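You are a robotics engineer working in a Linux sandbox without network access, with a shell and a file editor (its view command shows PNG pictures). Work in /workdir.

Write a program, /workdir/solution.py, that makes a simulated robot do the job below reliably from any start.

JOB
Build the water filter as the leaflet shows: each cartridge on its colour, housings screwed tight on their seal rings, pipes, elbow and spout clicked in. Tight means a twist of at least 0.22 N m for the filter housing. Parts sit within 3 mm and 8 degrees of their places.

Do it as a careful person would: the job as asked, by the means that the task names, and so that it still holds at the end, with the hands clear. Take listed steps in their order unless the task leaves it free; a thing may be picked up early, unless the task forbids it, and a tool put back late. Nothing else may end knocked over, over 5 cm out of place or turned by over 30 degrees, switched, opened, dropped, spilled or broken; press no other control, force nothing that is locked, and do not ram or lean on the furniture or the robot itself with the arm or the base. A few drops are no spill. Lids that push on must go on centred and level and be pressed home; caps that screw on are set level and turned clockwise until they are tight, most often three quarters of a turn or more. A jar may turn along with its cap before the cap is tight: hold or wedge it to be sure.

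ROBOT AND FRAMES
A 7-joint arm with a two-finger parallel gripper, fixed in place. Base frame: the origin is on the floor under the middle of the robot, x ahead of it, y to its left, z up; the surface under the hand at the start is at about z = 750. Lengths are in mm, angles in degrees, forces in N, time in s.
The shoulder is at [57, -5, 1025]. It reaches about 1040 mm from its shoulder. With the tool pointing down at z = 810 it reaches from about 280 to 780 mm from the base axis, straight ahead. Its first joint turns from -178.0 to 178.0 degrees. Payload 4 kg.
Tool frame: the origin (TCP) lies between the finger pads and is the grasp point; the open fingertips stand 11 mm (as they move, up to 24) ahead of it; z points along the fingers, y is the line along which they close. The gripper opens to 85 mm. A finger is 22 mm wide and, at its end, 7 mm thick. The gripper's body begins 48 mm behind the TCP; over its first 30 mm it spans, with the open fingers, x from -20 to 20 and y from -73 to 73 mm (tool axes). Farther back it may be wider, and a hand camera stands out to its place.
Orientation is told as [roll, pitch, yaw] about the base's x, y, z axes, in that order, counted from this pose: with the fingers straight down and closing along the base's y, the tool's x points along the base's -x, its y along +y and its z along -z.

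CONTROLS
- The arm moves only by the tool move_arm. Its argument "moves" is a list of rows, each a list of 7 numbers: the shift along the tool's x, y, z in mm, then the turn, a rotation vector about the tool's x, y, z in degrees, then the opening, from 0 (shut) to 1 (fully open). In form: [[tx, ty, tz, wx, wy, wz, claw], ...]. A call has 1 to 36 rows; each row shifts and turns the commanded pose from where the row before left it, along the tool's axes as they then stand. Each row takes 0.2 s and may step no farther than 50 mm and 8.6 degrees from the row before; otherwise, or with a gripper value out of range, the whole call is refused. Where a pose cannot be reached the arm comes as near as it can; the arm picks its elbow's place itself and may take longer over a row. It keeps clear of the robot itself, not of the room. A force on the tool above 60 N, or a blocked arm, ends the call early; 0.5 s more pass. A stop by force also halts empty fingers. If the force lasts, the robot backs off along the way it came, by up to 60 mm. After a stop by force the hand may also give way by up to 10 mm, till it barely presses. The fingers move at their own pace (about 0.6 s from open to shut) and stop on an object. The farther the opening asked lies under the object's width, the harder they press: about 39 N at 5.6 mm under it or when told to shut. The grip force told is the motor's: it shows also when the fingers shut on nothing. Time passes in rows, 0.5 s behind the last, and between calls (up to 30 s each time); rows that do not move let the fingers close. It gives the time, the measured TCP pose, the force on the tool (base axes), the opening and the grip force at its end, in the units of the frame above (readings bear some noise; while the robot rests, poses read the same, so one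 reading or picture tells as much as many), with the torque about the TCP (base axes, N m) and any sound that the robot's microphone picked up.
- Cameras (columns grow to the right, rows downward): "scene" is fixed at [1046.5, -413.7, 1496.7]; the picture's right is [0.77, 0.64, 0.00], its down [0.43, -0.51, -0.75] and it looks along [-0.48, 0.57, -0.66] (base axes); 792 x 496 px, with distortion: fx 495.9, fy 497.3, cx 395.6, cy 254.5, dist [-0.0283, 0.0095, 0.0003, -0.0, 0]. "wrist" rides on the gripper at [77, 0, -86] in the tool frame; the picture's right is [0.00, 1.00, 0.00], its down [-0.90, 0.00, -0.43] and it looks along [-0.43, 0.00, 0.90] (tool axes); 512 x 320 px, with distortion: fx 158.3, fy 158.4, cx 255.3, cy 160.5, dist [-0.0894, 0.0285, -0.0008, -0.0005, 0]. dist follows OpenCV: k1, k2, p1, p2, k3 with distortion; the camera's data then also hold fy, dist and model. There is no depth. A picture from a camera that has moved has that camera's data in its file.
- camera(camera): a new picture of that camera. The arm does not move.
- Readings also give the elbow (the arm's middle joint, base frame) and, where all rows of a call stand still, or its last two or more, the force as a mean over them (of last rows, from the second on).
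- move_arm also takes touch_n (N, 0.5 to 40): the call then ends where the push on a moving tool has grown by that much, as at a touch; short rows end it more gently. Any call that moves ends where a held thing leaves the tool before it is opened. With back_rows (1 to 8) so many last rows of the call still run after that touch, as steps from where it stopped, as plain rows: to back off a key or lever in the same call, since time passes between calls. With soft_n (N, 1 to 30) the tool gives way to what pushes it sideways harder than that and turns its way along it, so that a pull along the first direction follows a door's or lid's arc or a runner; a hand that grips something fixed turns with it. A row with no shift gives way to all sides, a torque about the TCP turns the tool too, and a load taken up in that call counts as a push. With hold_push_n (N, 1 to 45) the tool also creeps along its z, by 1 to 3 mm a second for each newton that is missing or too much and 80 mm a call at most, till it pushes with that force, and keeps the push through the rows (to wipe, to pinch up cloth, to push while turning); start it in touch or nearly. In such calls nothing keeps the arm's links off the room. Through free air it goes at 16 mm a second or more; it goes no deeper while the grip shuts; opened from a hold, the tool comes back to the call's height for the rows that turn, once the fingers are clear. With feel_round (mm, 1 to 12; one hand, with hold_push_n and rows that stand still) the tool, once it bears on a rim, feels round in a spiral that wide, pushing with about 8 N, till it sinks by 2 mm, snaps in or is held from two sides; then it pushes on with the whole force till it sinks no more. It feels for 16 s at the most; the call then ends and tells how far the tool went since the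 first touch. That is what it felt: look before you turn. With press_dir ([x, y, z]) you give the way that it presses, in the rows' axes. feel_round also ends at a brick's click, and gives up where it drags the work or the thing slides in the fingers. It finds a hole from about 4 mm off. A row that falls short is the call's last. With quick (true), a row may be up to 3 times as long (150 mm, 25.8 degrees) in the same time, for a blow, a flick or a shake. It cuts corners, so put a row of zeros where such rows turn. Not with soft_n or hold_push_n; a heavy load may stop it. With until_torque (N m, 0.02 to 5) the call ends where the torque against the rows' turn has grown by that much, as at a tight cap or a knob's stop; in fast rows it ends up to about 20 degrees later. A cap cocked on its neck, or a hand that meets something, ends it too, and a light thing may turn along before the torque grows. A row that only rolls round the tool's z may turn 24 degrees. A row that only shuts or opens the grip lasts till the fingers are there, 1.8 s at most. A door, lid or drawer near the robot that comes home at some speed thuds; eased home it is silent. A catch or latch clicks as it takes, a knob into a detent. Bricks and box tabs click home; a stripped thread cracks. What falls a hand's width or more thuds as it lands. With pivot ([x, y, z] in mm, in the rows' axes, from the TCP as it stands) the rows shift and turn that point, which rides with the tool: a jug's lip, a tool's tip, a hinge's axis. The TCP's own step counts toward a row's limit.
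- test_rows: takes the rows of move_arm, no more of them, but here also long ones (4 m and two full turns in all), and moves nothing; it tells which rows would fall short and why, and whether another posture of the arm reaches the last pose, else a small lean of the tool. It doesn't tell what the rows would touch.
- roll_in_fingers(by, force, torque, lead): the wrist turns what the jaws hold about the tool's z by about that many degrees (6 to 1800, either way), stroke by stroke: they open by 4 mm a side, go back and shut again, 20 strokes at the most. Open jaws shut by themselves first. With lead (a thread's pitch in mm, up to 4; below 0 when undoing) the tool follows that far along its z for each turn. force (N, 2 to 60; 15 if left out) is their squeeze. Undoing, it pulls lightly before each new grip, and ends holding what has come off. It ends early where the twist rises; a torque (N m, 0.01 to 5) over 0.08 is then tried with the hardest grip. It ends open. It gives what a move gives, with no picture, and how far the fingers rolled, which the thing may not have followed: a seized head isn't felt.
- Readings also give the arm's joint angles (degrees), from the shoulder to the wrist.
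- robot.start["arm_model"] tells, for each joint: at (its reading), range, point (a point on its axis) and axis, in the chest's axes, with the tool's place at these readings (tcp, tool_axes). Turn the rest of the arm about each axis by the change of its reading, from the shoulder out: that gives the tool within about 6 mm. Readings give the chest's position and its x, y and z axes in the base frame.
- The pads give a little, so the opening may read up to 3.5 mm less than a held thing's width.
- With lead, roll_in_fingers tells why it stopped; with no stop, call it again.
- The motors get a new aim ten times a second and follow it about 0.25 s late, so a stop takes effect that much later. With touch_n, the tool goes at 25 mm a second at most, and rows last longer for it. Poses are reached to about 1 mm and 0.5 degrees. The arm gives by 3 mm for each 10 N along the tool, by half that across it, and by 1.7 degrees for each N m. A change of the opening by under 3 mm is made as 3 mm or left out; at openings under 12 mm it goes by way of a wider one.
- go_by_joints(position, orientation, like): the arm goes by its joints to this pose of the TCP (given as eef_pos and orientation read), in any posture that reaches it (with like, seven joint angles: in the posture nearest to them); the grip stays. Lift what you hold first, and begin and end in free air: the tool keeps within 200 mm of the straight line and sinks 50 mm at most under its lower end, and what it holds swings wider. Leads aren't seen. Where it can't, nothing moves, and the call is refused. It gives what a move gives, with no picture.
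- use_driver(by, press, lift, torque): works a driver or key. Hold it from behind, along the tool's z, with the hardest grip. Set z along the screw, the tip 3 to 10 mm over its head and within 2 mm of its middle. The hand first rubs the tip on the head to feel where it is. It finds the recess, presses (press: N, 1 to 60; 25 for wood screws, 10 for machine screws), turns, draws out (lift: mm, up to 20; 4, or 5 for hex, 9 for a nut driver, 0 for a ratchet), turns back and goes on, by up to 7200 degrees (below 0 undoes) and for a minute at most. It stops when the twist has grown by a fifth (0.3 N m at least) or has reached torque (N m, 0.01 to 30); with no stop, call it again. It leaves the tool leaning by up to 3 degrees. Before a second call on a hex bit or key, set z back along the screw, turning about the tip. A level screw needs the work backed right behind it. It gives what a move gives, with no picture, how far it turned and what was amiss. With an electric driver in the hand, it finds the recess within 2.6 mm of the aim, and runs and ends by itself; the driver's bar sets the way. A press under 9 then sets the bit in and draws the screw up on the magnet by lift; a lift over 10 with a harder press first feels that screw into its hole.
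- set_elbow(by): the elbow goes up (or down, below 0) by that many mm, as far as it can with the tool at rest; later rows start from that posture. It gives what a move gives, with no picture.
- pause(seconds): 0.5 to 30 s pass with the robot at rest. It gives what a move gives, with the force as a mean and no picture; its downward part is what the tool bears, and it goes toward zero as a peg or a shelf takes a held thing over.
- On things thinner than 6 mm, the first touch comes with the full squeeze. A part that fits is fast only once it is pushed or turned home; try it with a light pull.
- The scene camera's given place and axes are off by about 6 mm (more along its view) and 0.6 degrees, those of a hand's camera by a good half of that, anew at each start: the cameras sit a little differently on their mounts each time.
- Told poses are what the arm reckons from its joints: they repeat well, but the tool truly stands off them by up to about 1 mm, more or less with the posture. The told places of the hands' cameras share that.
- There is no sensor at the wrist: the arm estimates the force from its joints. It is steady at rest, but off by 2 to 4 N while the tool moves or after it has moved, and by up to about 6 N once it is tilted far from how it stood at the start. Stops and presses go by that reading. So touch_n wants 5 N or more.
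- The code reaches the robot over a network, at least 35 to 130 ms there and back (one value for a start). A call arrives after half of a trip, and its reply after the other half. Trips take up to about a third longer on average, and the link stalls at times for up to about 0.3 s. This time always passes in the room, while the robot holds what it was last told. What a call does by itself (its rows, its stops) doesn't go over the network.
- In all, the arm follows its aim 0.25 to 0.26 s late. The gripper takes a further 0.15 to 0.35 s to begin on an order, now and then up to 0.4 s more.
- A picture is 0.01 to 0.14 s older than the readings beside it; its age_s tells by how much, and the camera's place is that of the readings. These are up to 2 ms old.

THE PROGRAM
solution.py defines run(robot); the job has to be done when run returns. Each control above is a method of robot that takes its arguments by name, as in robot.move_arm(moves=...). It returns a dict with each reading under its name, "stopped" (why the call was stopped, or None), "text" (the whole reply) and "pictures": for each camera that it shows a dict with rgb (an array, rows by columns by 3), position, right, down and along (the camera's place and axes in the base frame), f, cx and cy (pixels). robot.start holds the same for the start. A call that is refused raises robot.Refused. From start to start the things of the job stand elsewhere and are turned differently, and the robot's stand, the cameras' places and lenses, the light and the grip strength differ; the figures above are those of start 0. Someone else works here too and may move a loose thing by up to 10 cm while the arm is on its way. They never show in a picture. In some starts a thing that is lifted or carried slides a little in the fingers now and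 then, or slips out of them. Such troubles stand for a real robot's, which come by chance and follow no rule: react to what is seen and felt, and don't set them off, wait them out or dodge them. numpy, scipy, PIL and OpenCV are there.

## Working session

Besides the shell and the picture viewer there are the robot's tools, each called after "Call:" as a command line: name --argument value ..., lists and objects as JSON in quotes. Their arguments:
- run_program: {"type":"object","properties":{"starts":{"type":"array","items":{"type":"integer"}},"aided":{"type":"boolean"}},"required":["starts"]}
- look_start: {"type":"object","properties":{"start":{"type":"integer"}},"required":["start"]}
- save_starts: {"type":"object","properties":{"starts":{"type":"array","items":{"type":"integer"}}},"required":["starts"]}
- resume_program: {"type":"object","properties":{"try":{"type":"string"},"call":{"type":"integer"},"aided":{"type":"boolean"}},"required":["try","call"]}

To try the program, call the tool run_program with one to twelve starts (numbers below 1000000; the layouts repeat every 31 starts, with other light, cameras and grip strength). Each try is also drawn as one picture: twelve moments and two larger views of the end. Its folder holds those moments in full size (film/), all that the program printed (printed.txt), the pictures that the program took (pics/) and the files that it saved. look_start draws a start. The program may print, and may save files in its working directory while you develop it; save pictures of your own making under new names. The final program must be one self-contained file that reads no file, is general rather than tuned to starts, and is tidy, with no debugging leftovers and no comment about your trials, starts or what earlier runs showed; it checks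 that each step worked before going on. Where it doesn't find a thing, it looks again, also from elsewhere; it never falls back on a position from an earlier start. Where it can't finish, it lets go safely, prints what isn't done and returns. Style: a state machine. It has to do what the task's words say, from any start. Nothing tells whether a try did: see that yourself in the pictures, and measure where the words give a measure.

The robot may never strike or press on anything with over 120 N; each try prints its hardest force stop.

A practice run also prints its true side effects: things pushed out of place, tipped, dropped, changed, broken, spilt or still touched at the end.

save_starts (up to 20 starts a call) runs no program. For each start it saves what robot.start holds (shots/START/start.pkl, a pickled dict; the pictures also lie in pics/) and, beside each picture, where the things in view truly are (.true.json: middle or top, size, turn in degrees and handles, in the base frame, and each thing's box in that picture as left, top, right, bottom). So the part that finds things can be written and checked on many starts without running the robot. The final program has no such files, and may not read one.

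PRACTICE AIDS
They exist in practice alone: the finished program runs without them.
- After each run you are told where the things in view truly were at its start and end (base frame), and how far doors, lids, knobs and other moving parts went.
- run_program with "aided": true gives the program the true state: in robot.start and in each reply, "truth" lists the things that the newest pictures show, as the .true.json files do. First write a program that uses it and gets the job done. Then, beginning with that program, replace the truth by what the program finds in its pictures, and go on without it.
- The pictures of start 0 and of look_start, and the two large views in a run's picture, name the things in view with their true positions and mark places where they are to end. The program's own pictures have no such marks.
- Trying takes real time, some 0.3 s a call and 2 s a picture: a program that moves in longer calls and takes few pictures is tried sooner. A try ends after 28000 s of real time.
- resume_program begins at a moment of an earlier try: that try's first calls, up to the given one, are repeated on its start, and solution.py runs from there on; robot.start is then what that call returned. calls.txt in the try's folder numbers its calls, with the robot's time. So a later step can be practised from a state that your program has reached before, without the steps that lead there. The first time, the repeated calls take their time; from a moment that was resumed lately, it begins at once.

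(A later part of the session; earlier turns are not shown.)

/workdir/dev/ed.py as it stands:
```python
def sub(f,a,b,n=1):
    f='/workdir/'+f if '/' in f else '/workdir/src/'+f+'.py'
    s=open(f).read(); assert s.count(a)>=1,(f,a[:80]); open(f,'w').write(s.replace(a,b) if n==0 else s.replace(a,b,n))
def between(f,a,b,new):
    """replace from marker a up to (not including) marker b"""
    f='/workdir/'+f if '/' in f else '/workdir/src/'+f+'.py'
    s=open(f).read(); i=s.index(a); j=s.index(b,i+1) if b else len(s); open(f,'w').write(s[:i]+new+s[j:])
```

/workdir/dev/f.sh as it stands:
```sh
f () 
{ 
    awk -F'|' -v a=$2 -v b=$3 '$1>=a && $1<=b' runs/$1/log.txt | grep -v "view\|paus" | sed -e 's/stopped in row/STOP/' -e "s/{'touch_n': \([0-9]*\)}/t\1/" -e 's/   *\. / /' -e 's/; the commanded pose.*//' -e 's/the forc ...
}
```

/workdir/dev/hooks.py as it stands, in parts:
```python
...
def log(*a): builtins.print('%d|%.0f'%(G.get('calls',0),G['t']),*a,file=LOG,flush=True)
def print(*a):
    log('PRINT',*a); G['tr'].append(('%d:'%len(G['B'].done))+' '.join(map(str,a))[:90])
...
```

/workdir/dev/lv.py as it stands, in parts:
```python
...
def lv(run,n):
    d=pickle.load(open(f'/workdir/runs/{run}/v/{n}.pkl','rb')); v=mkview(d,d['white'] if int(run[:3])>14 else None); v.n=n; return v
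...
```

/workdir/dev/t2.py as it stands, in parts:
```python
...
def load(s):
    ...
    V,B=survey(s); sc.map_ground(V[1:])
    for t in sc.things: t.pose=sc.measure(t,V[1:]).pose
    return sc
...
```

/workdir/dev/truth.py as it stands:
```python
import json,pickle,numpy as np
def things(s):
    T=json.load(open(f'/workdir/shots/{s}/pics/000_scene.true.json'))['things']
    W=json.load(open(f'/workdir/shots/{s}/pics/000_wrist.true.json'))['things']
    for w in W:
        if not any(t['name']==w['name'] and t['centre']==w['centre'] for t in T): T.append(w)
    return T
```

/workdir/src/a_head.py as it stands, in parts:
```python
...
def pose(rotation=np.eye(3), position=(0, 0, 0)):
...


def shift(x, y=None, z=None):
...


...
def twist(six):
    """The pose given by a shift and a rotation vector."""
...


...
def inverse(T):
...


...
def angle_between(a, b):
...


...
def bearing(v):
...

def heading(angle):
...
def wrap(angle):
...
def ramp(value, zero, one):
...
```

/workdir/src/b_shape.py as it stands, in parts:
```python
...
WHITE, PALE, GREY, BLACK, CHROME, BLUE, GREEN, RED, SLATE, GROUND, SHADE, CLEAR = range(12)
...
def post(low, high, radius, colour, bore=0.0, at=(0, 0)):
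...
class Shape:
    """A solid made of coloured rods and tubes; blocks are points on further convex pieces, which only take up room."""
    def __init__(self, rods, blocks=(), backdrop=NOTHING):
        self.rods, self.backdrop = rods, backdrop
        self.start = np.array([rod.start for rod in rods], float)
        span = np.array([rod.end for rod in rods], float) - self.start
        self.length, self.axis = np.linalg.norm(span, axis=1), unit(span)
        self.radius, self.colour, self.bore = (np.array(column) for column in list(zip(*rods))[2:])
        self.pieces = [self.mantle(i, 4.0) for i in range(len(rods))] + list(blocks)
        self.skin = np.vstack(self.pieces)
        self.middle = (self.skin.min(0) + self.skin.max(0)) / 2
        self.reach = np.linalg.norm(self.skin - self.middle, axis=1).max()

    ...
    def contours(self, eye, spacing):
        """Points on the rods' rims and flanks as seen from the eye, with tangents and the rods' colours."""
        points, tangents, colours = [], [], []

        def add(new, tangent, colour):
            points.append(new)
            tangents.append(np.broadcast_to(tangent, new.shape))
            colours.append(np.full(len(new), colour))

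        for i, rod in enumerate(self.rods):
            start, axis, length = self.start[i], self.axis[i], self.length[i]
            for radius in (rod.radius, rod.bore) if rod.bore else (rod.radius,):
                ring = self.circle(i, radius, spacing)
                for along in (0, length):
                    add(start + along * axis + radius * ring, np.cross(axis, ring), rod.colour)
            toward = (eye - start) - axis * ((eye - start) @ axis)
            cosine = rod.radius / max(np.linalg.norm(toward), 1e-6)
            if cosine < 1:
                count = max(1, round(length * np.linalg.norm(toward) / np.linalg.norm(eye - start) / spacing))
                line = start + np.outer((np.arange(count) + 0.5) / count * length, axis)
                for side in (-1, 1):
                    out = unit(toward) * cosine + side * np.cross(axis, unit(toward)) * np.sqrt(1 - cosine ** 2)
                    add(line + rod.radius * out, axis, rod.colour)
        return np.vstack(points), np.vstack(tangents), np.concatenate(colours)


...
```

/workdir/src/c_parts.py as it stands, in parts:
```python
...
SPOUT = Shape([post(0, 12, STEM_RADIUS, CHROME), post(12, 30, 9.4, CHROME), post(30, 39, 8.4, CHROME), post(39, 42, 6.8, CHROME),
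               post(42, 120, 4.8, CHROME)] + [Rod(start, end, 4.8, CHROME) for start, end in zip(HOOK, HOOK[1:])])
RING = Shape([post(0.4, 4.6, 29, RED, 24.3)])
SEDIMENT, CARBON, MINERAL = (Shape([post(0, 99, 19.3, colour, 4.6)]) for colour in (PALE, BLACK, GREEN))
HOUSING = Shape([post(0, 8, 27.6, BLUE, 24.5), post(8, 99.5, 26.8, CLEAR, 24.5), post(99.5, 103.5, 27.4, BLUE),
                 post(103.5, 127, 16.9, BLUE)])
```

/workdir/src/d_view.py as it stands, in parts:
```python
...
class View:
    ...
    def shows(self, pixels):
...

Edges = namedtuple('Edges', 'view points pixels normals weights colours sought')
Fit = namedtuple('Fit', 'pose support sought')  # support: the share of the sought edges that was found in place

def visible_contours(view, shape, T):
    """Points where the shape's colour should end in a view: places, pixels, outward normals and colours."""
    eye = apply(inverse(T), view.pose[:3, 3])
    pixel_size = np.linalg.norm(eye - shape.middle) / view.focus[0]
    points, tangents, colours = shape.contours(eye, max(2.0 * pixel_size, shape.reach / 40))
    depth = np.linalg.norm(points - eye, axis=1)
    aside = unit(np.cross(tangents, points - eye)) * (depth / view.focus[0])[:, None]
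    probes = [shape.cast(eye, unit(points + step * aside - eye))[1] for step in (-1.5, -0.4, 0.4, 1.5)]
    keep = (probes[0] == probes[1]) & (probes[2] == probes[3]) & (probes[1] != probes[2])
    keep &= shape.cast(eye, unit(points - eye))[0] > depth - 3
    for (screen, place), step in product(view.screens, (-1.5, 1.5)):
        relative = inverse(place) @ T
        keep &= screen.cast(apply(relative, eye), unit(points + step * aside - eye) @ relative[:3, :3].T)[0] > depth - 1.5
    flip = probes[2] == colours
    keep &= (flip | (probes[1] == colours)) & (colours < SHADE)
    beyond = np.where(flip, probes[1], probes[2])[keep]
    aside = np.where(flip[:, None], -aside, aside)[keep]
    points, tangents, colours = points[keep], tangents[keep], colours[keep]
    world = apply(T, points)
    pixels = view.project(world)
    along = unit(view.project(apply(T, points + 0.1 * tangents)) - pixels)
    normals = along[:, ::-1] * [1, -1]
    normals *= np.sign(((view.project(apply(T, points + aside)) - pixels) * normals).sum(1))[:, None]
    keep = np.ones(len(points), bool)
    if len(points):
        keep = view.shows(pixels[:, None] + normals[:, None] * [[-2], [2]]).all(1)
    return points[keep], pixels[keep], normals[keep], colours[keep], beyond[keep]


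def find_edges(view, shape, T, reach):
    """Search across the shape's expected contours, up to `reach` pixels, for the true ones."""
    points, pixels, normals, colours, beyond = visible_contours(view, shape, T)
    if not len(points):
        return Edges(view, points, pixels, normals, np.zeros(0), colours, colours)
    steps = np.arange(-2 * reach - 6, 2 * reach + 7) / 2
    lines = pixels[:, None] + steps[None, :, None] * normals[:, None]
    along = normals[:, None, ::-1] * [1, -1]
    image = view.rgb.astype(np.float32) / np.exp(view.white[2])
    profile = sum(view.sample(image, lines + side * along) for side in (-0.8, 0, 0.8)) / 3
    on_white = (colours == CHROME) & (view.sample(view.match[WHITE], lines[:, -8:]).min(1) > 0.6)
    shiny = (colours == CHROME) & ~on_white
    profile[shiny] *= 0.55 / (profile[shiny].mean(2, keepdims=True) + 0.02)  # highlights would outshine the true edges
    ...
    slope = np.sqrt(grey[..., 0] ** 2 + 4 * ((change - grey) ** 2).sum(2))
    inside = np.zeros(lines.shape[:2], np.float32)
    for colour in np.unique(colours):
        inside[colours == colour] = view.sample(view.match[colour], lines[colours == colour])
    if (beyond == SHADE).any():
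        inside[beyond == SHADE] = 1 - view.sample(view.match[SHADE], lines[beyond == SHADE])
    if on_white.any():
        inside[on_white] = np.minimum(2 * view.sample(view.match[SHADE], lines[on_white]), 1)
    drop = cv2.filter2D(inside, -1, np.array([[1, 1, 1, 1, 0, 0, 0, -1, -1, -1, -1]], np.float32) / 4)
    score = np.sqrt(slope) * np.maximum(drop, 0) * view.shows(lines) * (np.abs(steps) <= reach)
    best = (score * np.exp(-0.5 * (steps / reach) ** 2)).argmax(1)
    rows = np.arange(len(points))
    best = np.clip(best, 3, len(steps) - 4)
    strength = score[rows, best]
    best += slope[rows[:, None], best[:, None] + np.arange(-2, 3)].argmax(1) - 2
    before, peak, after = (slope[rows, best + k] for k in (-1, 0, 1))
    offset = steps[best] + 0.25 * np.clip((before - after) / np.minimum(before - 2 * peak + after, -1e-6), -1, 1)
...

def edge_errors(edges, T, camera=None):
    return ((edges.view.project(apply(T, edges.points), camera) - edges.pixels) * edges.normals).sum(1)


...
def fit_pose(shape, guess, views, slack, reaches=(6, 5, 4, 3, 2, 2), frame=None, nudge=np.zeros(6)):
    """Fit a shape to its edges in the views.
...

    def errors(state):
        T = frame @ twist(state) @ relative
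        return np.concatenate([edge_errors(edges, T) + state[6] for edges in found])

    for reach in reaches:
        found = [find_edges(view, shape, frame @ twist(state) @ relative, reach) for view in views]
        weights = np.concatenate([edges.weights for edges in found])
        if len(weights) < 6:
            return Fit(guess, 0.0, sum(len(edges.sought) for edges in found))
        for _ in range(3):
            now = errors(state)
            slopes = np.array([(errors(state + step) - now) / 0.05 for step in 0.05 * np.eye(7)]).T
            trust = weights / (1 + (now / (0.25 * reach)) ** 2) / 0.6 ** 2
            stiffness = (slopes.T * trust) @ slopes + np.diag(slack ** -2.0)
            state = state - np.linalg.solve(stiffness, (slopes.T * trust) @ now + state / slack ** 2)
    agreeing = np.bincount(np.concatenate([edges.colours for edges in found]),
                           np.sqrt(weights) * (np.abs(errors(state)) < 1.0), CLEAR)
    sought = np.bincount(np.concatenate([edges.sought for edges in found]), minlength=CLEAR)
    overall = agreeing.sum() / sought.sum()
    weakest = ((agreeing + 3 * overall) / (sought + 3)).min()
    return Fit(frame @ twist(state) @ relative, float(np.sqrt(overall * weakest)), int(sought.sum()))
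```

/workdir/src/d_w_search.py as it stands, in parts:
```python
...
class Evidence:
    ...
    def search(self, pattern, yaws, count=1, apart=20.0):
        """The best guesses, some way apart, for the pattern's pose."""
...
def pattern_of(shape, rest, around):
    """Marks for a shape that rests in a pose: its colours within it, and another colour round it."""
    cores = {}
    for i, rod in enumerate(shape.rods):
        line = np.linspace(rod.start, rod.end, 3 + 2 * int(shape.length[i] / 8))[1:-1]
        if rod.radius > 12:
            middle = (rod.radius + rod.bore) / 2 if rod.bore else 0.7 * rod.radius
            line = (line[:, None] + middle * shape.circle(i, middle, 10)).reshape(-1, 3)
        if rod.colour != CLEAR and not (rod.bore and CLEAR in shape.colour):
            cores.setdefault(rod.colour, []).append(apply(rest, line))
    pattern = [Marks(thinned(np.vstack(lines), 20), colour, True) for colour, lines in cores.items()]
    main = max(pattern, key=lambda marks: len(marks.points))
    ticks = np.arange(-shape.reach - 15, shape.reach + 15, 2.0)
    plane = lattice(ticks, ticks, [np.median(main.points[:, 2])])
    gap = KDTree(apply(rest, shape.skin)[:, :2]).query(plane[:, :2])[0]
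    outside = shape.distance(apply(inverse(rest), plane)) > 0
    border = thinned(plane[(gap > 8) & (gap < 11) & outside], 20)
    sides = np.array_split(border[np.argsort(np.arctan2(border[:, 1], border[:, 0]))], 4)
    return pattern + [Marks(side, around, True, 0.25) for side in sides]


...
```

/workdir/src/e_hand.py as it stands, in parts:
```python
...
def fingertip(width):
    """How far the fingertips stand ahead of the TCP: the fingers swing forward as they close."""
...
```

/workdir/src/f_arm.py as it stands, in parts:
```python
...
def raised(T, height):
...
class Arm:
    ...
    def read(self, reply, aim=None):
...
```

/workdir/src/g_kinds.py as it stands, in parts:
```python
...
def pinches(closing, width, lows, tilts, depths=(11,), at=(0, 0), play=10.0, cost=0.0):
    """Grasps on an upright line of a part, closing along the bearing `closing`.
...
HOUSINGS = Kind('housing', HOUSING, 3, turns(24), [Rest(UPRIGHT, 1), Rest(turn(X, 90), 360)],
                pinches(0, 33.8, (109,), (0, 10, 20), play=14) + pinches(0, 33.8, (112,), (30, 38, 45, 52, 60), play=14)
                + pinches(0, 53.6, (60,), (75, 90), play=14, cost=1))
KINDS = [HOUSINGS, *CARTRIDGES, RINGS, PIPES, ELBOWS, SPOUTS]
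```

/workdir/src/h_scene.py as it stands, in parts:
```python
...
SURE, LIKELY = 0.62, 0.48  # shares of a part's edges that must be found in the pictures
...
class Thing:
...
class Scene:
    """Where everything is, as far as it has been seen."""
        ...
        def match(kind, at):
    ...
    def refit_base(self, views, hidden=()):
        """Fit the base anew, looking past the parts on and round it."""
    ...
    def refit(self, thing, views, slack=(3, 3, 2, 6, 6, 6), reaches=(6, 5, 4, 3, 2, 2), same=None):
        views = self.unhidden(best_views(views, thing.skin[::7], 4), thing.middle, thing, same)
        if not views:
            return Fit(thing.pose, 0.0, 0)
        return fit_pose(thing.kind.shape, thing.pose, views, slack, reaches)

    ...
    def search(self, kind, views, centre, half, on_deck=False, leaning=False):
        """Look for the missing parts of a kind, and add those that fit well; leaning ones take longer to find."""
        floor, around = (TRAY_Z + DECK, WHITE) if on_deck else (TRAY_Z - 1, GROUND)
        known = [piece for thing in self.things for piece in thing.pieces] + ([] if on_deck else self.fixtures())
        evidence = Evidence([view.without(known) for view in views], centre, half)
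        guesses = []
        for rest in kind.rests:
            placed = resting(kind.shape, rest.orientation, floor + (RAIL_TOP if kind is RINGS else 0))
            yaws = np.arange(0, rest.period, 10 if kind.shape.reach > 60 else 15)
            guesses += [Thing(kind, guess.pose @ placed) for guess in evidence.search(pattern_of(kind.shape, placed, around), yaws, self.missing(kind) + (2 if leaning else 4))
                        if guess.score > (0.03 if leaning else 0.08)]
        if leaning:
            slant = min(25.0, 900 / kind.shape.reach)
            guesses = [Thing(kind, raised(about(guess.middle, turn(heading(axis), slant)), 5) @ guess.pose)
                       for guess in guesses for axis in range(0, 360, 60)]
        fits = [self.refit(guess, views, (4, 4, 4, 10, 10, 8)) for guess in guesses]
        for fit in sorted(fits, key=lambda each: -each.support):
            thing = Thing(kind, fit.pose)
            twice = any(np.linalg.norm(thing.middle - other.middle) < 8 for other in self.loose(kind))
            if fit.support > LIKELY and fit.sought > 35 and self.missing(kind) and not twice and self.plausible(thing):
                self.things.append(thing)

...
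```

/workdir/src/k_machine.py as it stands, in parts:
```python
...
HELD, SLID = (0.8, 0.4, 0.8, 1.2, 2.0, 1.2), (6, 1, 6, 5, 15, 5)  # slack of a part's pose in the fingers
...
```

View /workdir/dev/z.png

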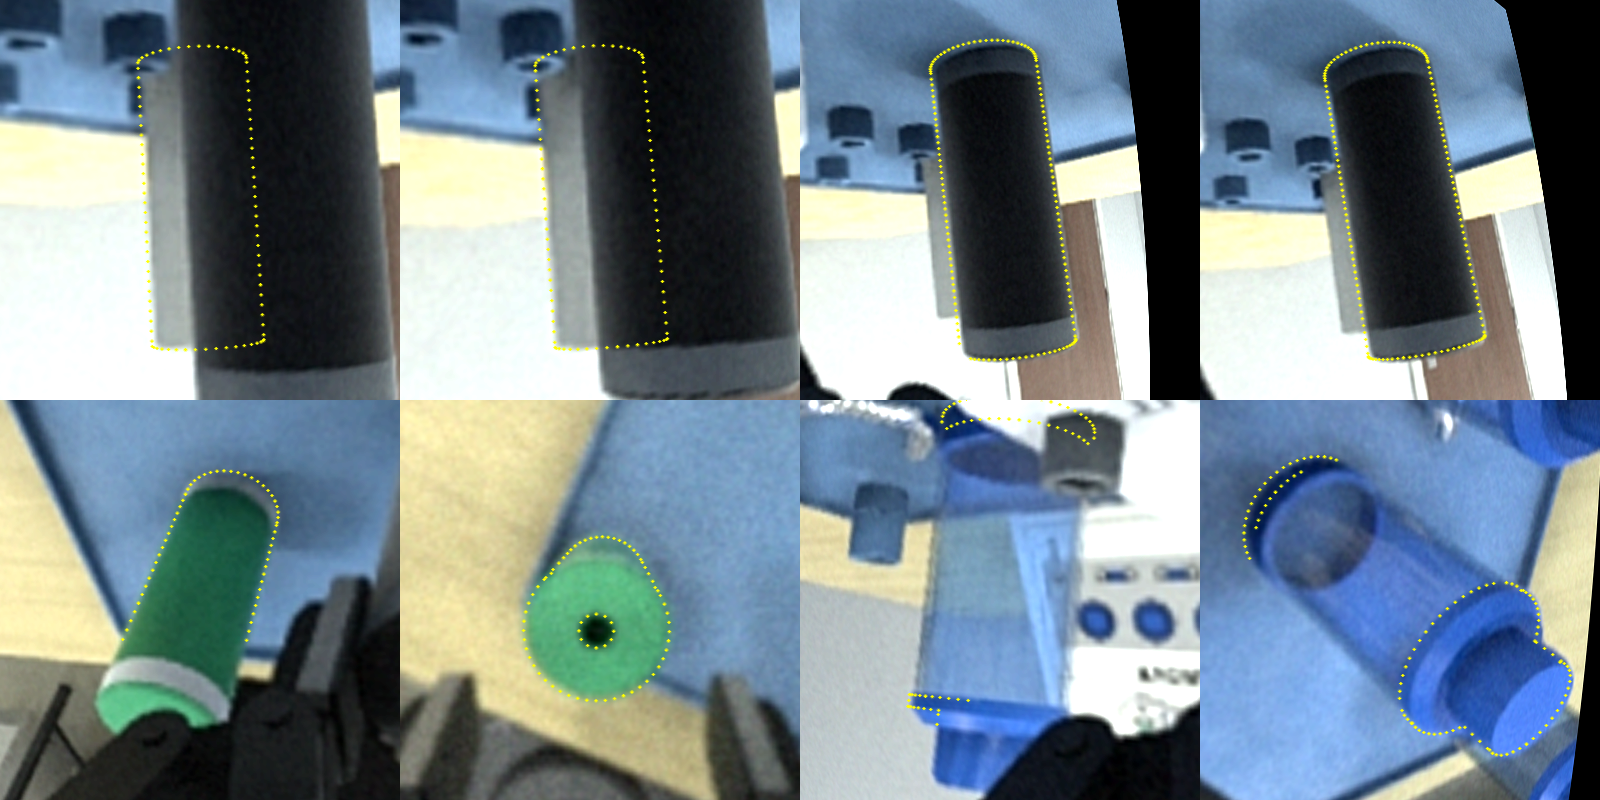

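```bash
cd /workdir; cp -r src src_ctx5; cat > dev/t.py <<'E'
exec(open('/workdir/dev/ed.py').read())
sub('c_parts',"SEDIMENT, CARBON, MINERAL = (Shape([post(0, 99, 19.3, colour, 4.6)]) for colour in (PALE, BLACK, GREEN))",
"""SEDIMENT, CARBON = (Shape([post(0, 100, 19.2, colour, 4.6)]) for colour in (PALE, BLACK))
MINERAL = Shape([post(low, high, 19.2, colour, 4.6) for low, high, colour in ((8, 91, GREEN), (99, 100, GREEN), (0, 8, CLEAR), (91, 99, CLEAR))])""")
sub('d_w_search',"if rod.colour != CLEAR and not (rod.bore and CLEAR in shape.colour):","if rod.colour != CLEAR and not (shape is HOUSING and rod.bore):")
sub('g_kinds',"pinches(0, 33.8, (109,), (0, 10, 20), play=14) + pinches(0, 33.8, (112,), (30, 38, 45, 52, 60), play=14)","pinches(0, 33.8, (113,), (0, 10, 20), play=14) + pinches(0, 33.8, (115,), (30, 38, 45, 52, 60), play=14)")
between('d_view',"Edges = namedtuple","def visible_contours","""# weights: how clearly an edge was found; contrasts: how well the colours on its two sides can be told apart
Edges = namedtuple('Edges', 'view points pixels normals weights contrasts colours')

# support: the share of the sought edges that was found in place, where those that cannot show count little;
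# proof: the same share, where they count fully and only edges with a change of colour are taken as found
Fit = namedtuple('Fit', 'pose support proof sought')


""")
sub('d_view',"return Edges(view, points, pixels, normals, np.zeros(0), colours, colours)","return Edges(view, points, pixels, normals, np.zeros(0), np.zeros(0), colours)")
between('d_view',"    drop = cv2.filter2D","def edge_errors","""    inner, outer = (cv2.filter2D(inside, -1, np.array([[1] * 4 + [0] * 7], np.float32)[:, ::side] / 4) for side in (1, -1))
    alike = np.minimum(inner, outer)
    score = np.sqrt(slope) * (inner - alike) + ALIKE * np.sqrt(np.maximum(slope - 0.08, 0)) * alike
    score *= view.shows(lines) * (np.abs(steps) <= reach)
    best = (score * np.exp(-0.5 * (steps / reach) ** 2)).argmax(1)
    rows = np.arange(len(points))
    best = np.clip(best, 3, len(steps) - 4)
    strength = score[rows, best]
    best += slope[rows[:, None], best[:, None] + np.arange(-2, 3)].argmax(1) - 2
    before, peak, after = (slope[rows, best + k] for k in (-1, 0, 1))
    offset = steps[best] + 0.25 * np.clip((before - after) / np.minimum(before - 2 * peak + after, -1e-6), -1, 1)
    contrasts = ramp(alike[:, len(steps) // 2], 0.9, 0.6)
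    return Edges(view, points, pixels + offset[:, None] * normals, normals, ramp(strength, 0.02, 0.15), contrasts, colours)


""")
sub('d_view',"def visible_contours","ALIKE=0.3\ndef visible_contours")
between('d_view',"        if len(weights) < 6:","        for _ in range(3):","""        if np.count_nonzero(weights) < 6:
            return Fit(guess, 0.0, 0.0, len(weights))
""")
between('d_view',"    agreeing = np.bincount",None,"""    colours, contrasts = np.concatenate([edges.colours for edges in found]), np.concatenate([edges.contrasts for edges in found])
    agreeing = np.sqrt(weights) * (np.abs(errors(state)) < 1.0)

    def share(hits, counts):
        \"\"\"The share of hits, held down by the colour that has the fewest.\"\"\"
        overall = hits.sum() / counts.sum()
        return float(np.sqrt(overall * ((np.bincount(colours, hits) + 3 * overall) / (np.bincount(colours, counts) + 3)).min()))

    return Fit(frame @ twist(state) @ relative, share(agreeing, np.maximum(agreeing, 0.25 + 0.75 * contrasts)),
               share(agreeing * contrasts, np.ones(len(agreeing))), len(agreeing))


""")
sub('h_scene',"return Fit(thing.pose, 0.0, 0)","return Fit(thing.pose, 0.0, 0.0, 0)")
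sub('h_scene',"for fit in sorted(fits, key=lambda each: -each.support):","for fit in sorted(fits, key=lambda each: -each.proof):")
sub('h_scene',"if fit.support > LIKELY and fit.sought > 35","if fit.proof > LIKELY and fit.sought > 35")
E
python3 dev/t.py; cat > dev/t7.py <<'E'
# benchmark of in-hand / base / seat fits on logged views
exec(open('/workdir/dev/lv.py').read().split("if __name__")[0])
ALIKE=float(sys.argv[1]); rng=np.random.default_rng(0)
H={};Bs=[];Bn=[]
for run in ('015_start34','015_start37','015_start53','014_start0','014_start6','014_start16','014_start22'):
    grip0=None
    for n in range(1,400):
        try: d=pickle.load(open(f'/workdir/runs/{run}/v/{n}.pkl','rb'))
        except: break
        if 'load' not in d: grip0=None; continue
        v=lv(run,n); k=KINDS[d['load'][0]]; pads=v.tool@shift(0,0,fingertip(v.width)-6)
        first=grip0 is None
        if first:
            f=max((fit_pose(k.shape,v.tool@d['load'][1],[v],s,frame=pads,nudge=np.array([0,0,z,0,0,0.])) for s,z in ((HELD,0),(SLID,0),(SLID,12))),key=lambda f:f.support-0.01*np.abs(f.pose-v.tool@d['load'][1]).max()); grip0=inverse(v.tool)@f.pose
        g=v.tool@grip0
        f=fit_pose(k.shape,g,[v],HELD,(4,3,2,2),pads)
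        w=fit_pose(k.shape,raised(g,12),[v],HELD,(4,3,2,2),pads)
        dev=np.linalg.norm(f.pose[:2,3]-g[:2,3])
        H.setdefault((k.name[:6],d['state'][:4]),[]).append((f.support,w.support,dev))
        if d['state']=='seat':
            sc=Scene(); sc.base=d['base']; sc.things=[Thing(KINDS[kk],T) for kk,T in d['things']]; sc.things[d['part']].pose=g
            f=sc.refit_base([v]); Bs.append((f.support,f.sought))
            sc.base=shift(rng.uniform(20,80)*heading(rng.uniform(0,360)))@sc.base; f=sc.refit_base([v]); Bn.append((f.support,f.sought))
for k,a in sorted(H.items()):
    a=np.array(a); print(k,len(a),'sup min/med %.2f %.2f'%(a[:,0].min(),np.median(a[:,0])),'wrong med/max %.2f %.2f'%(np.median(a[:,1]),a[:,1].max()),'dev med/max %.1f %.1f'%(np.median(a[:,2]),a[:,2].max()))
Bs,Bn=np.array(Bs),np.array(Bn); print('base',np.percentile(Bs[:,0],[0,5,25,50]),'sought',np.percentile(Bs[:,1],[0,5,25,50]),'wrong',np.percentile(Bn[:,0],[50,75,95,100]))
E
(python3 dev/t7.py 0 > /tmp/a.txt &  python3 dev/t7.py 0.3 > /tmp/b.txt; wait); paste /tmp/a.txt /tmp/b.txt | sed -e "s/[(),']//g" -e 's/ min\/med//g' -e 's/ med\/max//g'
```

```text
carbon carr 5 sup 0.58 0.80 wrong 0.64 0.71 dev 0.0 0.2	carbon carr 5 sup 0.58 0.80 wrong 0.64 0.71 dev 0.0 0.2
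carbon seat 18 sup 0.34 0.63 wrong 0.36 0.53 dev 5.2 11.7	carbon seat 18 sup 0.35 0.63 wrong 0.39 0.54 dev 4.8 8.5
carbon set_ 3 sup 0.72 0.78 wrong 0.67 0.71 dev 0.3 0.3	carbon set_ 3 sup 0.72 0.80 wrong 0.67 0.71 dev 0.2 0.2
elbow carr 7 sup 0.80 0.85 wrong 0.58 0.71 dev 0.1 0.2	elbow carr 7 sup 0.81 0.83 wrong 0.59 0.71 dev 0.1 0.2
elbow seat 11 sup 0.58 0.81 wrong 0.09 0.14 dev 0.3 1.5	elbow seat 11 sup 0.57 0.84 wrong 0.11 0.16 dev 0.6 1.2
elbow set_ 4 sup 0.77 0.80 wrong 0.49 0.59 dev 0.2 0.2	elbow set_ 4 sup 0.77 0.78 wrong 0.49 0.60 dev 0.2 0.2
housin carr 9 sup 0.77 0.97 wrong 0.58 0.64 dev 0.6 1.1	housin carr 9 sup 0.82 0.97 wrong 0.58 0.64 dev 0.6 1.6
housin seat 21 sup 0.88 0.97 wrong 0.54 0.64 dev 0.9 1.7	housin seat 21 sup 0.86 0.98 wrong 0.53 0.65 dev 0.8 1.8
housin set_ 2 sup 0.87 0.93 wrong 0.56 0.65 dev 3.2 4.0	housin set_ 2 sup 0.87 0.94 wrong 0.56 0.65 dev 3.2 4.1
minera carr 4 sup 0.72 0.80 wrong 0.55 0.60 dev 0.1 0.3	minera carr 4 sup 0.74 0.81 wrong 0.56 0.60 dev 0.1 0.3
minera seat 10 sup 0.71 0.74 wrong 0.53 0.55 dev 0.9 3.4	minera seat 10 sup 0.71 0.74 wrong 0.53 0.55 dev 0.8 3.4
pipe carr 8 sup 0.83 0.91 wrong 0.20 0.65 dev 0.0 0.1	pipe carr 8 sup 0.84 0.90 wrong 0.20 0.65 dev 0.0 0.6
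pipe seat 14 sup 0.26 0.89 wrong 0.12 0.63 dev 0.7 2.0	pipe seat 14 sup 0.66 0.89 wrong 0.12 0.62 dev 0.5 2.0
pipe set_ 1 sup 0.87 0.87 wrong 0.63 0.63 dev 0.1 0.1	pipe set_ 1 sup 0.86 0.86 wrong 0.65 0.65 dev 0.1 0.1
seal r carr 25 sup 0.92 0.98 wrong 0.87 0.96 dev 0.1 0.2	seal r carr 25 sup 0.93 0.98 wrong 0.77 0.95 dev 0.0 0.2
seal r seat 110 sup 0.91 0.99 wrong 0.78 0.95 dev 0.2 0.6	seal r seat 110 sup 0.88 0.98 wrong 0.77 0.94 dev 0.2 0.5
seal r set_ 15 sup 0.97 0.99 wrong 0.89 0.97 dev 0.2 0.8	seal r set_ 15 sup 0.96 0.99 wrong 0.87 0.95 dev 0.2 0.8
sedime carr 5 sup 0.86 0.94 wrong 0.60 0.61 dev 0.0 0.0	sedime carr 5 sup 0.86 0.94 wrong 0.60 0.62 dev 0.0 0.0
sedime seat 14 sup 0.63 0.73 wrong 0.33 0.61 dev 1.4 13.7	sedime seat 14 sup 0.73 0.81 wrong 0.47 0.56 dev 0.6 12.0
sedime set_ 2 sup 0.88 0.93 wrong 0.57 0.61 dev 0.5 0.5	sedime set_ 2 sup 0.88 0.93 wrong 0.57 0.60 dev 0.5 0.5
spout carr 6 sup 0.65 0.76 wrong 0.62 0.88 dev 0.1 0.3	spout carr 6 sup 0.65 0.77 wrong 0.63 0.86 dev 0.1 0.4
spout seat 8 sup 0.52 0.62 wrong 0.48 0.75 dev 1.2 1.5	spout seat 8 sup 0.54 0.60 wrong 0.49 0.75 dev 1.2 1.6
spout set_ 3 sup 0.66 0.80 wrong 0.74 0.78 dev 0.5 2.9	spout set_ 3 sup 0.68 0.80 wrong 0.74 0.79 dev 0.5 3.0
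base [0.   0.41 0.76 0.86] sought [ 0.   13.25 31.5  63.5 ] wrong [0.03 0.06 0.14 0.9 ]	base [0.   0.4  0.77 0.86] sought [ 0.   13.25 30.25 63.5 ] wrong [0.04 0.08 0.16 0.34]
```

```bash
cd /workdir; cat > dev/t.py <<'E'
exec(open('/workdir/dev/lv.py').read().split("if __name__")[0])
import re
for run in sys.argv[1:]:
    L=open(f'/workdir/runs/{run}/log.txt').read().split('\n'); last=None; st=None
    for l in L:
        m=re.match(r'\d+\|\d+ ([A-Z_]+) \d+ (\w+)',l)
        if m: prev,st,k=st,m[1],m[2]
        m=re.search(r'view (\d+)',l)
        if m and st=='SEAT': last=int(m[1])
        m=re.search(r'atseat \S+ \[(.*)\]',l)
        if m and st=='CHECK' and prev=='SEAT' and k=='seal':
            x=np.array(m[1].split(),float); d=pickle.load(open(f'/workdir/runs/{run}/v/{last}.pkl','rb')); T=d['tool']@d['load'][1]
            g=d['tool'][:3,3]-T[:3,3]; hi=d['base'][:3,:3]@[-x[4],x[3],0]; cam=d['pose'][:3,3]-d['tool'][:3,3]
            print(run,'z %.1f tilt %.0f'%(x[2],np.hypot(x[3],x[4])),'high-grip %d'%wrap(bearing(hi)-bearing(g)),'cam-grip %d'%wrap(bearing(cam)-bearing(g)),'grip-radial %d'%wrap(bearing(g)-bearing(T[:3,3])),'lean %.0f'%angle_between(d['tool'][:3,2],-Z))
E
python3 dev/t.py 015_start37 015_start53 015_start34 014_start0 014_start6 014_start16 014_start22; grep -c . runs/014_start0/log.txt;  grep PRINT runs/014_*/log.txt | cut -c1-120 | head -20
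```

```text
015_start37 z 10.8 tilt 19 high-grip 148 cam-grip 88 grip-radial -96 lean 2
015_start37 z 11.4 tilt 22 high-grip -92 cam-grip -92 grip-radial 92 lean 1
015_start37 z 1.8 tilt 2 high-grip 90 cam-grip -91 grip-radial 98 lean 1
015_start53 z 2.3 tilt 2 high-grip -24 cam-grip 87 grip-radial -112 lean 1
015_start53 z 9.2 tilt 14 high-grip 169 cam-grip 88 grip-radial -152 lean 2
015_start53 z 2.0 tilt 2 high-grip 61 cam-grip -95 grip-radial 173 lean 1
015_start34 z 2.1 tilt 1 high-grip 130 cam-grip -94 grip-radial 98 lean 1
015_start34 z 11.5 tilt 20 high-grip -139 cam-grip 91 grip-radial -94 lean 2
015_start34 z 1.5 tilt 2 high-grip -22 cam-grip -92 grip-radial 95 lean 1
014_start22 z 8.9 tilt 20 high-grip -112 cam-grip 87 grip-radial -177 lean 2
2036
runs/014_start0/log.txt:164|253 PRINT SEAT: the seal ring does not go into its seat
runs/014_start0/log.txt:333|497 PRINT SEAT: the seal ring does not go into its seat
runs/014_start0/log.txt:503|738 PRINT SEAT: the seal ring does not go into its seat
runs/014_start0/log.txt:675|1000 PRINT SEAT: the seal ring does not go into its seat
runs/014_start0/log.txt:847|1266 PRINT SEAT: the seal ring does not go into its seat
runs/014_start0/log.txt:1015|1519 PRINT SEAT: the seal ring does not go into its seat
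runs/014_start0/log.txt:1185|1771 PRINT SEAT: the seal ring does not go into its seat
runs/014_start0/log.txt:1353|2014 PRINT SEAT: the seal ring does not go into its seat
runs/014_start0/log.txt:1524|2271 PRINT SEAT: the seal ring does not go into its seat
runs/014_start0/log.txt:1524|2271 PRINT Not done: seal ring, sediment cartridge, housing
runs/014_start16/log.txt:252|536 PRINT PLAN: the spout has been tried too often
runs/014_start16/log.txt:252|536 PRINT Not done: spout, elbow
runs/014_start22/log.txt:116|192 PRINT SEAT: the seal ring does not go into its seat
runs/014_start22/log.txt:287|447 PRINT SEAT: the seal ring does not go into its seat
runs/014_start22/log.txt:459|702 PRINT SEAT: the seal ring does not go into its seat
runs/014_start22/log.txt:630|976 PRINT SEAT: the seal ring does not go into its seat
runs/014_start22/log.txt:800|1254 PRINT SEAT: the seal ring does not go into its seat
runs/014_start22/log.txt:971|1523 PRINT SEAT: the seal ring does not go into its seat
runs/014_start22/log.txt:1135|1771 PRINT PRESS: a move ended early: stopped in row 1: the held thing left the tool; the 
runs/014_start22/log.txt:1350|2096 PRINT SCREW: the fingers did not close on the cap
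```

```bash
cd /workdir; . dev/f.sh; tail -12 runs/015_start88/log.txt | cut -c1-150;  grep PRINT runs/015_start53/log.txt | cut -c1-100; f 015_start53 1400 1420 130
```

```text
41|63   view 12
42|66    . move 10  p [350.1 249.4 1098.7] F [0.0 0.0 -0.6] Mz 0.06 w 85.1   
43|67    . paus 0  p [349.9 249.9 1098.8] F [0.2 0.6 -0.5] Mz 0.09 w 85.1   
44|67   view 13
45|73    . move 19  p [503.2 316.3 930.5] F [1.0 0.6 1.0] Mz 0.12 w 85.1   
46|74    . paus 0  p [503.0 316.1 930.9] F [0.9 0.6 0.9] Mz 0.13 w 85.1   
47|74   view 14
48|78    . move 17  p [427.7 310.9 930.2] F [0.8 0.4 -0.9] Mz -0.02 w 85.1   
49|79    . paus 0  p [427.5 311.4 930.1] F [1.7 -0.2 -0.6] Mz 0.00 w 85.1   
50|79   view 15
50|79 PRINT FIND_KIT: the place is out of reach
50|79 PRINT SKIP 
462|631 PRINT SEAT: a move ended early: stopped in row 4: the force on the tool changed by as much a
666|913 PRINT SEAT: a move ended early: out of reach
667|914 PRINT RECOVER: a move ended early: out of reach
668|916 PRINT RECOVER: a move ended early: out of reach
668|916 PRINT SKIP carbon cartridge
669|916 PRINT recover a move ended early: out of reach
1040|1442 PRINT SCREW: the housing has been tried too often
1040|1442 PRINT SKIP housing
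1079|1493 PRINT PLAN: the housing cannot be taken
1118|1544 PRINT PLAN: the housing cannot be taken
1157|1594 PRINT PLAN: the housing cannot be taken
1157|1594 PRINT SKIP housing
1418|1969 PRINT PICK: the fingers closed to 0 mm, not on the spout
1469|2054 PRINT PICK: the fingers closed to 0 mm, not on the spout
1400  base 0.69/56 [-0.1, 0.19, 0.09, -0.01, 0.01, 0.06]
1400  atseat 0.80/162 [0.2 0.6 1.5 1.9 -0.3 -0.0]
1400 NEXT_STEP 9 spout real 1940
1400 LOCATE 9 spout real 1940
1401 move 1  p [677.1 214.3 924.6] F [-0.1 -0.3 -0.2] Mz -0.06 w 85.1   
1402 move 15  p [191.5 514.4 919.7] F [-0.1 -2.4 -0.6] Mz -0.06 w 85.1   
1405 move 5  p [330.5 435.7 918.0] F [-0.9 -0.2 0.0] Mz -0.05 w 85.1   
1407  measure spout 0.59/317 moved [-1.6 -0.5 -1.0] at [283.7 507.5 758.9] up [1.0, -0.06, -0.01]
1407 PLAN 9 spout real 1947
1407  plan spout park cost 14.8 w11 gc1.9 lean 0>0 r 529>541
1407 PICK 9 spout real 1955
1408 move 1  p [330.7 435.5 918.1] F [-1.0 -0.2 -0.0] Mz -0.02 w 20.9   
1409 move 1  p [330.7 435.0 923.9] F [0.4 -1.3 -2.0] Mz -0.13 w 20.9   
1410 move 3  p [270.0 454.5 924.1] F [1.2 -2.0 -0.6] Mz -0.06 w 20.9   
1411 move 7 t15 p [270.0 455.1 825.2] F [0.8 -0.5 -1.0] Mz 0.00 w 20.9   
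1413  measure spout 0.50/586 moved [0.1 0.4 3.3] at [283.9 507.9 762.2] up [1.0, -0.0, -0.04]
1413  near 0.34/257 [0.2 -0.2 0.2]
1414 move 1  p [271.4 452.7 794.2] F [0.2 -2.1 0.4] Mz -0.04 w 20.9   
1415 move 3 t9 p [271.5 454.3 780.4] F [-0.3 0.3 0.9] Mz 0.06 w 20.9   
1416 move 1  p [271.5 454.2 780.4] F [-0.3 0.1 0.5] Mz 0.05 w 0.0   
1417 move 2  p [271.5 454.2 780.4] F [-0.3 0.1 0.4] Mz 0.05 w 0.0   
1418 move 1  p [271.5 454.2 780.4] F [-0.3 0.0 0.5] Mz 0.05 w 20.9   
1418 PRINT PICK: the fingers closed to 0 mm, not on the spout
1418 RECOVER 9 spout real 1972
1419 move 3  p [271.8 452.7 806.1] F [0.8 -0.6 -1.8] Mz -0.11 w 20.9   
1419 SURVEY 9 spout real 1973
1420 move 1  p [272.0 452.6 805.6] F [0.9 -0.6 -1.2] Mz -0.02 w 85.1   
```

```bash
cd /workdir; grep "view" runs/015_start53/log.txt | awk -F'|' '$1>=1404 && $1<=1413 || $1>=1560 && $1<=1570' | tr '\n' ' '; python3 -c "
import sys; sys.path.insert(0,'dev')
from truth import things
for s in range(31):
    for t in things(s):
        if 'spout' in t['name']: print(s,[round(x) for x in t['centre']],round(t['yaw']),[round(x) for x in t['size']],end=' | ')
"; . dev/f.sh; f 015_start53 1556 1575 130 | grep -v "^[0-9]* move";  f 015_start53 655 669 130
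```

```text
1404|1944   view 226 1407|1947   view 227 1413|1963   view 228 1560|2187   view 270 1563|2190   view 271 1568|2200   view 272 0 [919, 46, 761] -122 [20, 65, 144] | 1 [855, 238, 763] 5 [20, 65, 144] | 2 [741, 132, 769] 12 [20, 65, 144] | 3 [856, 13, 763] -13 [20, 65, 144] | 4 [595, -13, 766] -52 [20, 65, 144] | 5 [740, 133, 828] -45 [20, 65, 144] | 6 [790, 175, 767] -139 [20, 65, 144] | 7 [682, 31, 767] -135 [20, 65, 144] | 8 [620, 51, 766] -135 [20, 65, 144] | 9 [899, -60, 762] 89 [20, 65, 144] | 10 [849, 104, 765] -152 [20, 65, 144] | 11 [626, 19, 764] -151 [20, 65, 144] | 12 [847, 142, 764] -45 [20, 65, 144] | 13 [538, 45, 761] -11 [20, 65, 144] | 14 [844, 151, 764] -87 [20, 65, 144] | 15 [527, 90, 767] -135 [20, 65, 144] | 16 [899, 76, 763] -102 [20, 65, 144] | 17 [904, -10, 762] -91 [20, 65, 144] | 18 [744, 100, 766] -44 [20, 65, 144] | 19 [853, 111, 763] -155 [20, 65, 144] | 20 [702, 68, 763] -110 [20, 65, 144] | 21 [863, 117, 762] 84 [20, 65, 144] | 22 [924, 241, 767] -141 [20, 65, 144] | 23 [743, 119, 763] 18 [20, 65, 144] | 24 [973, 36, 765] 119 [20, 65, 144] | 25 [762, 52, 764] -65 [20, 65, 144] | 26 [754, 89, 769] 125 [20, 65, 144] | 27 [711, 183, 763] -89 [20, 65, 144] | 28 [890, 209, 758] 125 [20, 65, 144] | 29 [600, -96, 766] -53 [20, 65, 144] | 30 [558, -51, 766] -150 [20, 65, 144] | 1556  atseat 0.18/437 [-0.9 0.1 0.1 -0.4 2.3 9.3]
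1556  atseat 0.20/398 [-1.4 0.3 2.0 0.2 2.4 41.1]
1556  atseat 0.24/382 [-0.7 0.2 -1.5 -0.2 0.7 86.3]
1556  atseat 0.23/374 [-0.3 -0.2 -1.5 -0.2 0.9 118.8]
1556  atseat 0.21/393 [-1.0 0.1 -1.6 -2.1 0.7 173.8]
1556  atseat 0.24/316 [-0.8 -0.0 -1.6 0.1 -0.8 -151.5]
1556  atseat 0.21/346 [0.2 -1.9 -2.1 0.4 -1.3 -93.5]
1556  atseat 0.15/443 [-1.3 -0.2 -0.4 -1.6 -0.9 -55.2]
1556  search housing ['[838.0 201.6 817.4]'] MISSING
1556  search carbon cartridge [] MISSING
1556  search spout ['[926.6 238.2 760.0]'] 
1556  search housing ['[838.0 201.6 817.4]', '[594.3 444.4 858.1]'] 
1556  search carbon cartridge ['[716.2 431.6 790.4]'] 
1556 NEXT_STEP 9 spout real 2160
1556 LOCATE 9 spout real 2160
1563  measure spout 0.72/277 moved [-0.6 -0.3 2.6] at [926.1 237.8 762.6] up [-0.93, 0.36, 0.04]
1563 PLAN 9 spout real 2174
1563  plan housing park cost 22.4 w33 gc0.0 lean 20>19 r 854>692
1563 PICK 9 spout real 2179
1568  measure housing 0.96/193 moved [0.0 0.0 -0.0] at [838.0 201.8 818.1] up [-0.0, 0.0, 1.0]
1568  near 1.00/64 [-0.0 0.1 -0.1]
1573 CARRY 9 spout real 2189
1575  inhand 0.93/61   [1.5 0.3 2.0 -0.5 -1.4 -0.2]
655 move 3  p [652.5 384.3 907.3] F [-0.6 0.1 -1.6] Mz 0.01 w 38.9   
656 move 3  p [652.6 384.1 904.9] F [-1.6 -0.9 -0.5] Mz 0.06 w 38.9   
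657 move 3  p [652.7 384.1 904.4] F [-1.6 -0.7 3.0] Mz 0.09 w 38.9   
658 move 3  p [652.7 384.1 904.4] F [-2.0 -0.9 6.6] Mz 0.09 w 38.9   
659 move 16  p [653.6 384.8 904.2] F [1.9 0.1 5.1] Mz -0.18 w 38.9   
660 move 16  p [653.8 384.8 904.2] F [2.1 0.5 4.7] Mz -0.07 w 38.9   
661 move 3  p [653.8 384.9 904.2] F [2.5 0.3 2.5] Mz -0.07 w 38.9   
662 move 3  p [653.2 384.6 904.4] F [2.6 0.4 1.1] Mz -0.09 w 38.9   
663 move 4  p [652.5 383.3 918.5] F [-0.3 0.1 -2.9] Mz -0.21 w 38.9   
665  inhand 0.30/88 loose 0.62 SLID [-7.2 0.3 3.8 1.2 13.9 4.8]
665  base 0.64/31 [0.19, 0.05, 0.02, -0.0, 0.01, -0.1]
666 move 5 t9 p [652.4 383.5 918.7] F [-0.1 0.1 -3.1] Mz -0.21 w 38.9   ['out of reach, approached as far as the arm can: row 1 (r
666 PRINT SEAT: a move ended early: out of reach
666 RECOVER 7 carbon cartridge real 849
667 move 4  p [651.7 382.4 930.5] F [0.5 -1.1 -2.0] Mz -0.16 w 38.9   ['out of reach, approached as far as the arm can: row 3 (row
667 PRINT RECOVER: a move ended early: out of reach
667 RECOVER 7 carbon cartridge real 850
668 move 4  p [650.1 381.3 942.8] F [0.9 -0.7 -3.9] Mz -0.15 w 38.9   ['out of reach, approached as far as the arm can: row 3 (row
668 PRINT RECOVER: a move ended early: out of reach
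668 PRINT SKIP carbon cartridge
668 RECOVER 7 carbon cartridge real 851
669 move 4  p [648.7 380.3 950.9] F [-0.5 0.5 -3.8] Mz -0.17 w 38.9   ['out of reach, approached as far as the arm can: row 2 (row
669 PRINT recover a move ended early: out of reach
```

```bash
cd /workdir; python3 dev/lv.py 4 015_start53:227:100 015_start53:228:100 015_start53:270:100 015_start53:271:100
```

```text
(no output)
```

View /workdir/dev/z.png

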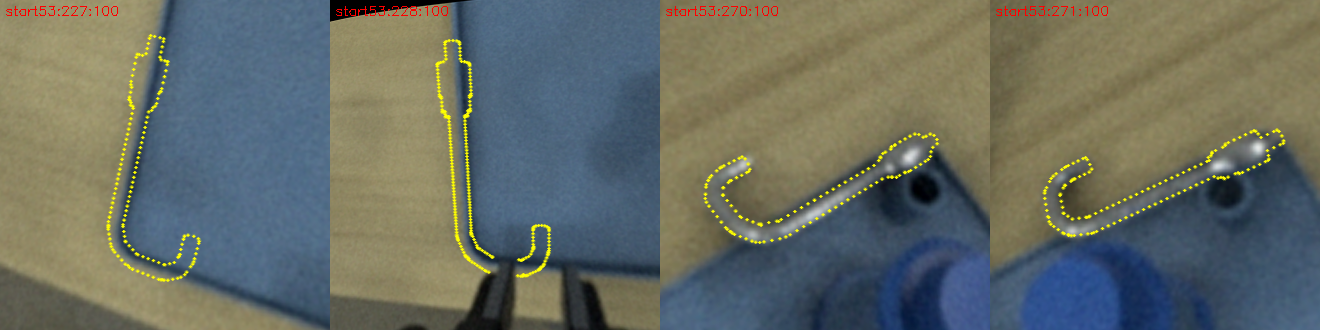

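```bash
cd /workdir; cat > dev/t.py <<'E'
exec(open('/workdir/dev/ed.py').read())
# --- sections
between('b_shape','        """Points on the rods\' rims and flanks',"        for i, rod in enumerate(self.rods):\n            start","""        \"\"\"Points on the rods' rims and flanks as seen from the eye, with tangents and the rods' numbers.\"\"\"
        points, tangents, owners = [], [], []

        def add(new, tangent, owner):
            points.append(new)
            tangents.append(np.broadcast_to(tangent, new.shape))
            owners.append(np.full(len(new), owner))

""")
sub('b_shape',"np.cross(axis, ring), rod.colour)","np.cross(axis, ring), i)")
sub('b_shape',"add(line + rod.radius * out, axis, rod.colour)","add(line + rod.radius * out, axis, i)")
sub('b_shape',"np.concatenate(colours)","np.concatenate(owners)")
sub('b_shape',"        self.pieces = [","        self.section = 2 * self.colour + ((self.colour == CHROME) & (self.radius > 6))  # each must show for a fit to count\n        self.pieces = [")
sub('d_view',"weights contrasts colours')","weights contrasts sections')")
sub('d_view',"ALIKE=0.3\n","")
sub('d_view',"ALIKE *","0.3 *")
sub('d_view',"places, pixels, outward normals and colours.","places, pixels, outward normals, rods and the colours beyond.")
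sub('d_view',"points, tangents, colours = shape.contours(eye, max(2.0 * pixel_size, shape.reach / 40))\n","points, tangents, rods = shape.contours(eye, max(2.0 * pixel_size, shape.reach / 40))\n    colours = shape.colour[rods]\n")
sub('d_view',"points, tangents, colours = points[keep], tangents[keep], colours[keep]","points, tangents, rods = points[keep], tangents[keep], rods[keep]")
sub('d_view',"normals[keep], colours[keep], beyond[keep]","normals[keep], rods[keep], beyond[keep]")
sub('d_view',"    points, pixels, normals, colours, beyond = visible_contours(view, shape, T)\n","    points, pixels, normals, rods, beyond = visible_contours(view, shape, T)\n    colours, sections = shape.colour[rods], shape.section[rods]\n")
sub('d_view',"np.zeros(0), np.zeros(0), colours)","np.zeros(0), np.zeros(0), sections)")
sub('d_view',"contrasts, colours)\n","contrasts, sections)\n")
sub('d_view',"colours, contrasts = np.concatenate([edges.colours for","sections, contrasts = np.concatenate([edges.sections for")
sub('d_view',"held down by the colour that","held down by the section that")
sub('d_view',"(np.bincount(colours, hits) + 3 * overall) / (np.bincount(colours, counts) + 3)","(np.bincount(sections, hits) + 3 * overall) / (np.bincount(sections, counts) + 3)")
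E
python3 dev/t.py; cat > dev/t.py <<'E'
exec(open('/workdir/dev/lv.py').read().split("if __name__")[0])
for run,ns in (('015_start53',(226,227)),('015_start53',(227,228)),('015_start53',(270,271))):
    V=[lv(run,n) for n in ns]; d=V[-1].d; kk,T=d['things'][d['part']]
    print(fit_pose(SPOUT,T,V,(3,3,2,6,6,6))[1:])
for run in ('014_start0','014_start6','014_start16','014_start22','015_start37'):
  out=[]
  for n in range(1,300):
    try: d=pickle.load(open(f'/workdir/runs/{run}/v/{n}.pkl','rb'))
    except: break
    if d['state']=='pick' and d['part'] is not None and d['things'][d['part']][0]==7:
        V=[lv(run,k) for k in (n-2,n-1,n)]; out.append('%.2f/%.2f'%fit_pose(SPOUT,d['things'][d['part']][1],V,(3,3,2,6,6,6))[1:3])
  print(run,out)
E
python3 dev/t.py; cat dev/t6.py; time python3 dev/t6.py 015_start53 015_start37 015_start34 014_start16 | cut -c1-250
```

```text
(0.20427273868413995, 0.20386677300732756, 316)
(0.2151542273255045, 0.2151542273255045, 403)
(0.6363561599148957, 0.5908639904360584, 280)
014_start0 []
014_start6 ['0.56/0.56', '0.71/0.70', '0.64/0.63', '0.73/0.73']
014_start16 ['0.63/0.63', '0.67/0.66', '0.70/0.70', '0.61/0.60', '0.73/0.73', '0.66/0.65', '0.67/0.66', '0.65/0.64', '0.70/0.70', '0.65/0.64', '0.71/0.71', '0.70/0.69', '0.70/0.70', '0.64/0.64']
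014_start22 []
015_start37 ['0.71/0.70', '0.71/0.71']
# offline: first survey of logged runs against the truth.  t6.py run ...
exec(open('/workdir/dev/lv.py').read().split("if __name__")[0])
for r in sys.argv[1:]:
    s=int(r.split('start')[1])%31
    V=[lv(r,n) for n in range(2,17)]; sc,kin,_,d=lscene(r,'step0')
    for v in V: v.pose=v.told@d['correction']; v.tool=v.told@inverse(d['told_mount']); mask_hand(v,v.tool,v.width)
    sc.things=[]; t0=time.time(); sc.find_missing(V,sc.tray[:3,3],600)
    C=np.array([t['centre'] for t in things(s)],float)
    print(r,'%.0fs'%(time.time()-t0),'missing',[k.name for k in KINDS if sc.missing(k)],'off',[(t.kind.name,t.middle) for t in sc.things if np.linalg.norm(C-t.middle,axis=1).min()>5])
015_start53 41s missing ['spout'] off []
015_start37 16s missing [] off []
015_start34 16s missing [] off []
014_start16 14s missing [] off []
real	1m29.510s
user	1m29.075s
sys	0m0.281s
```

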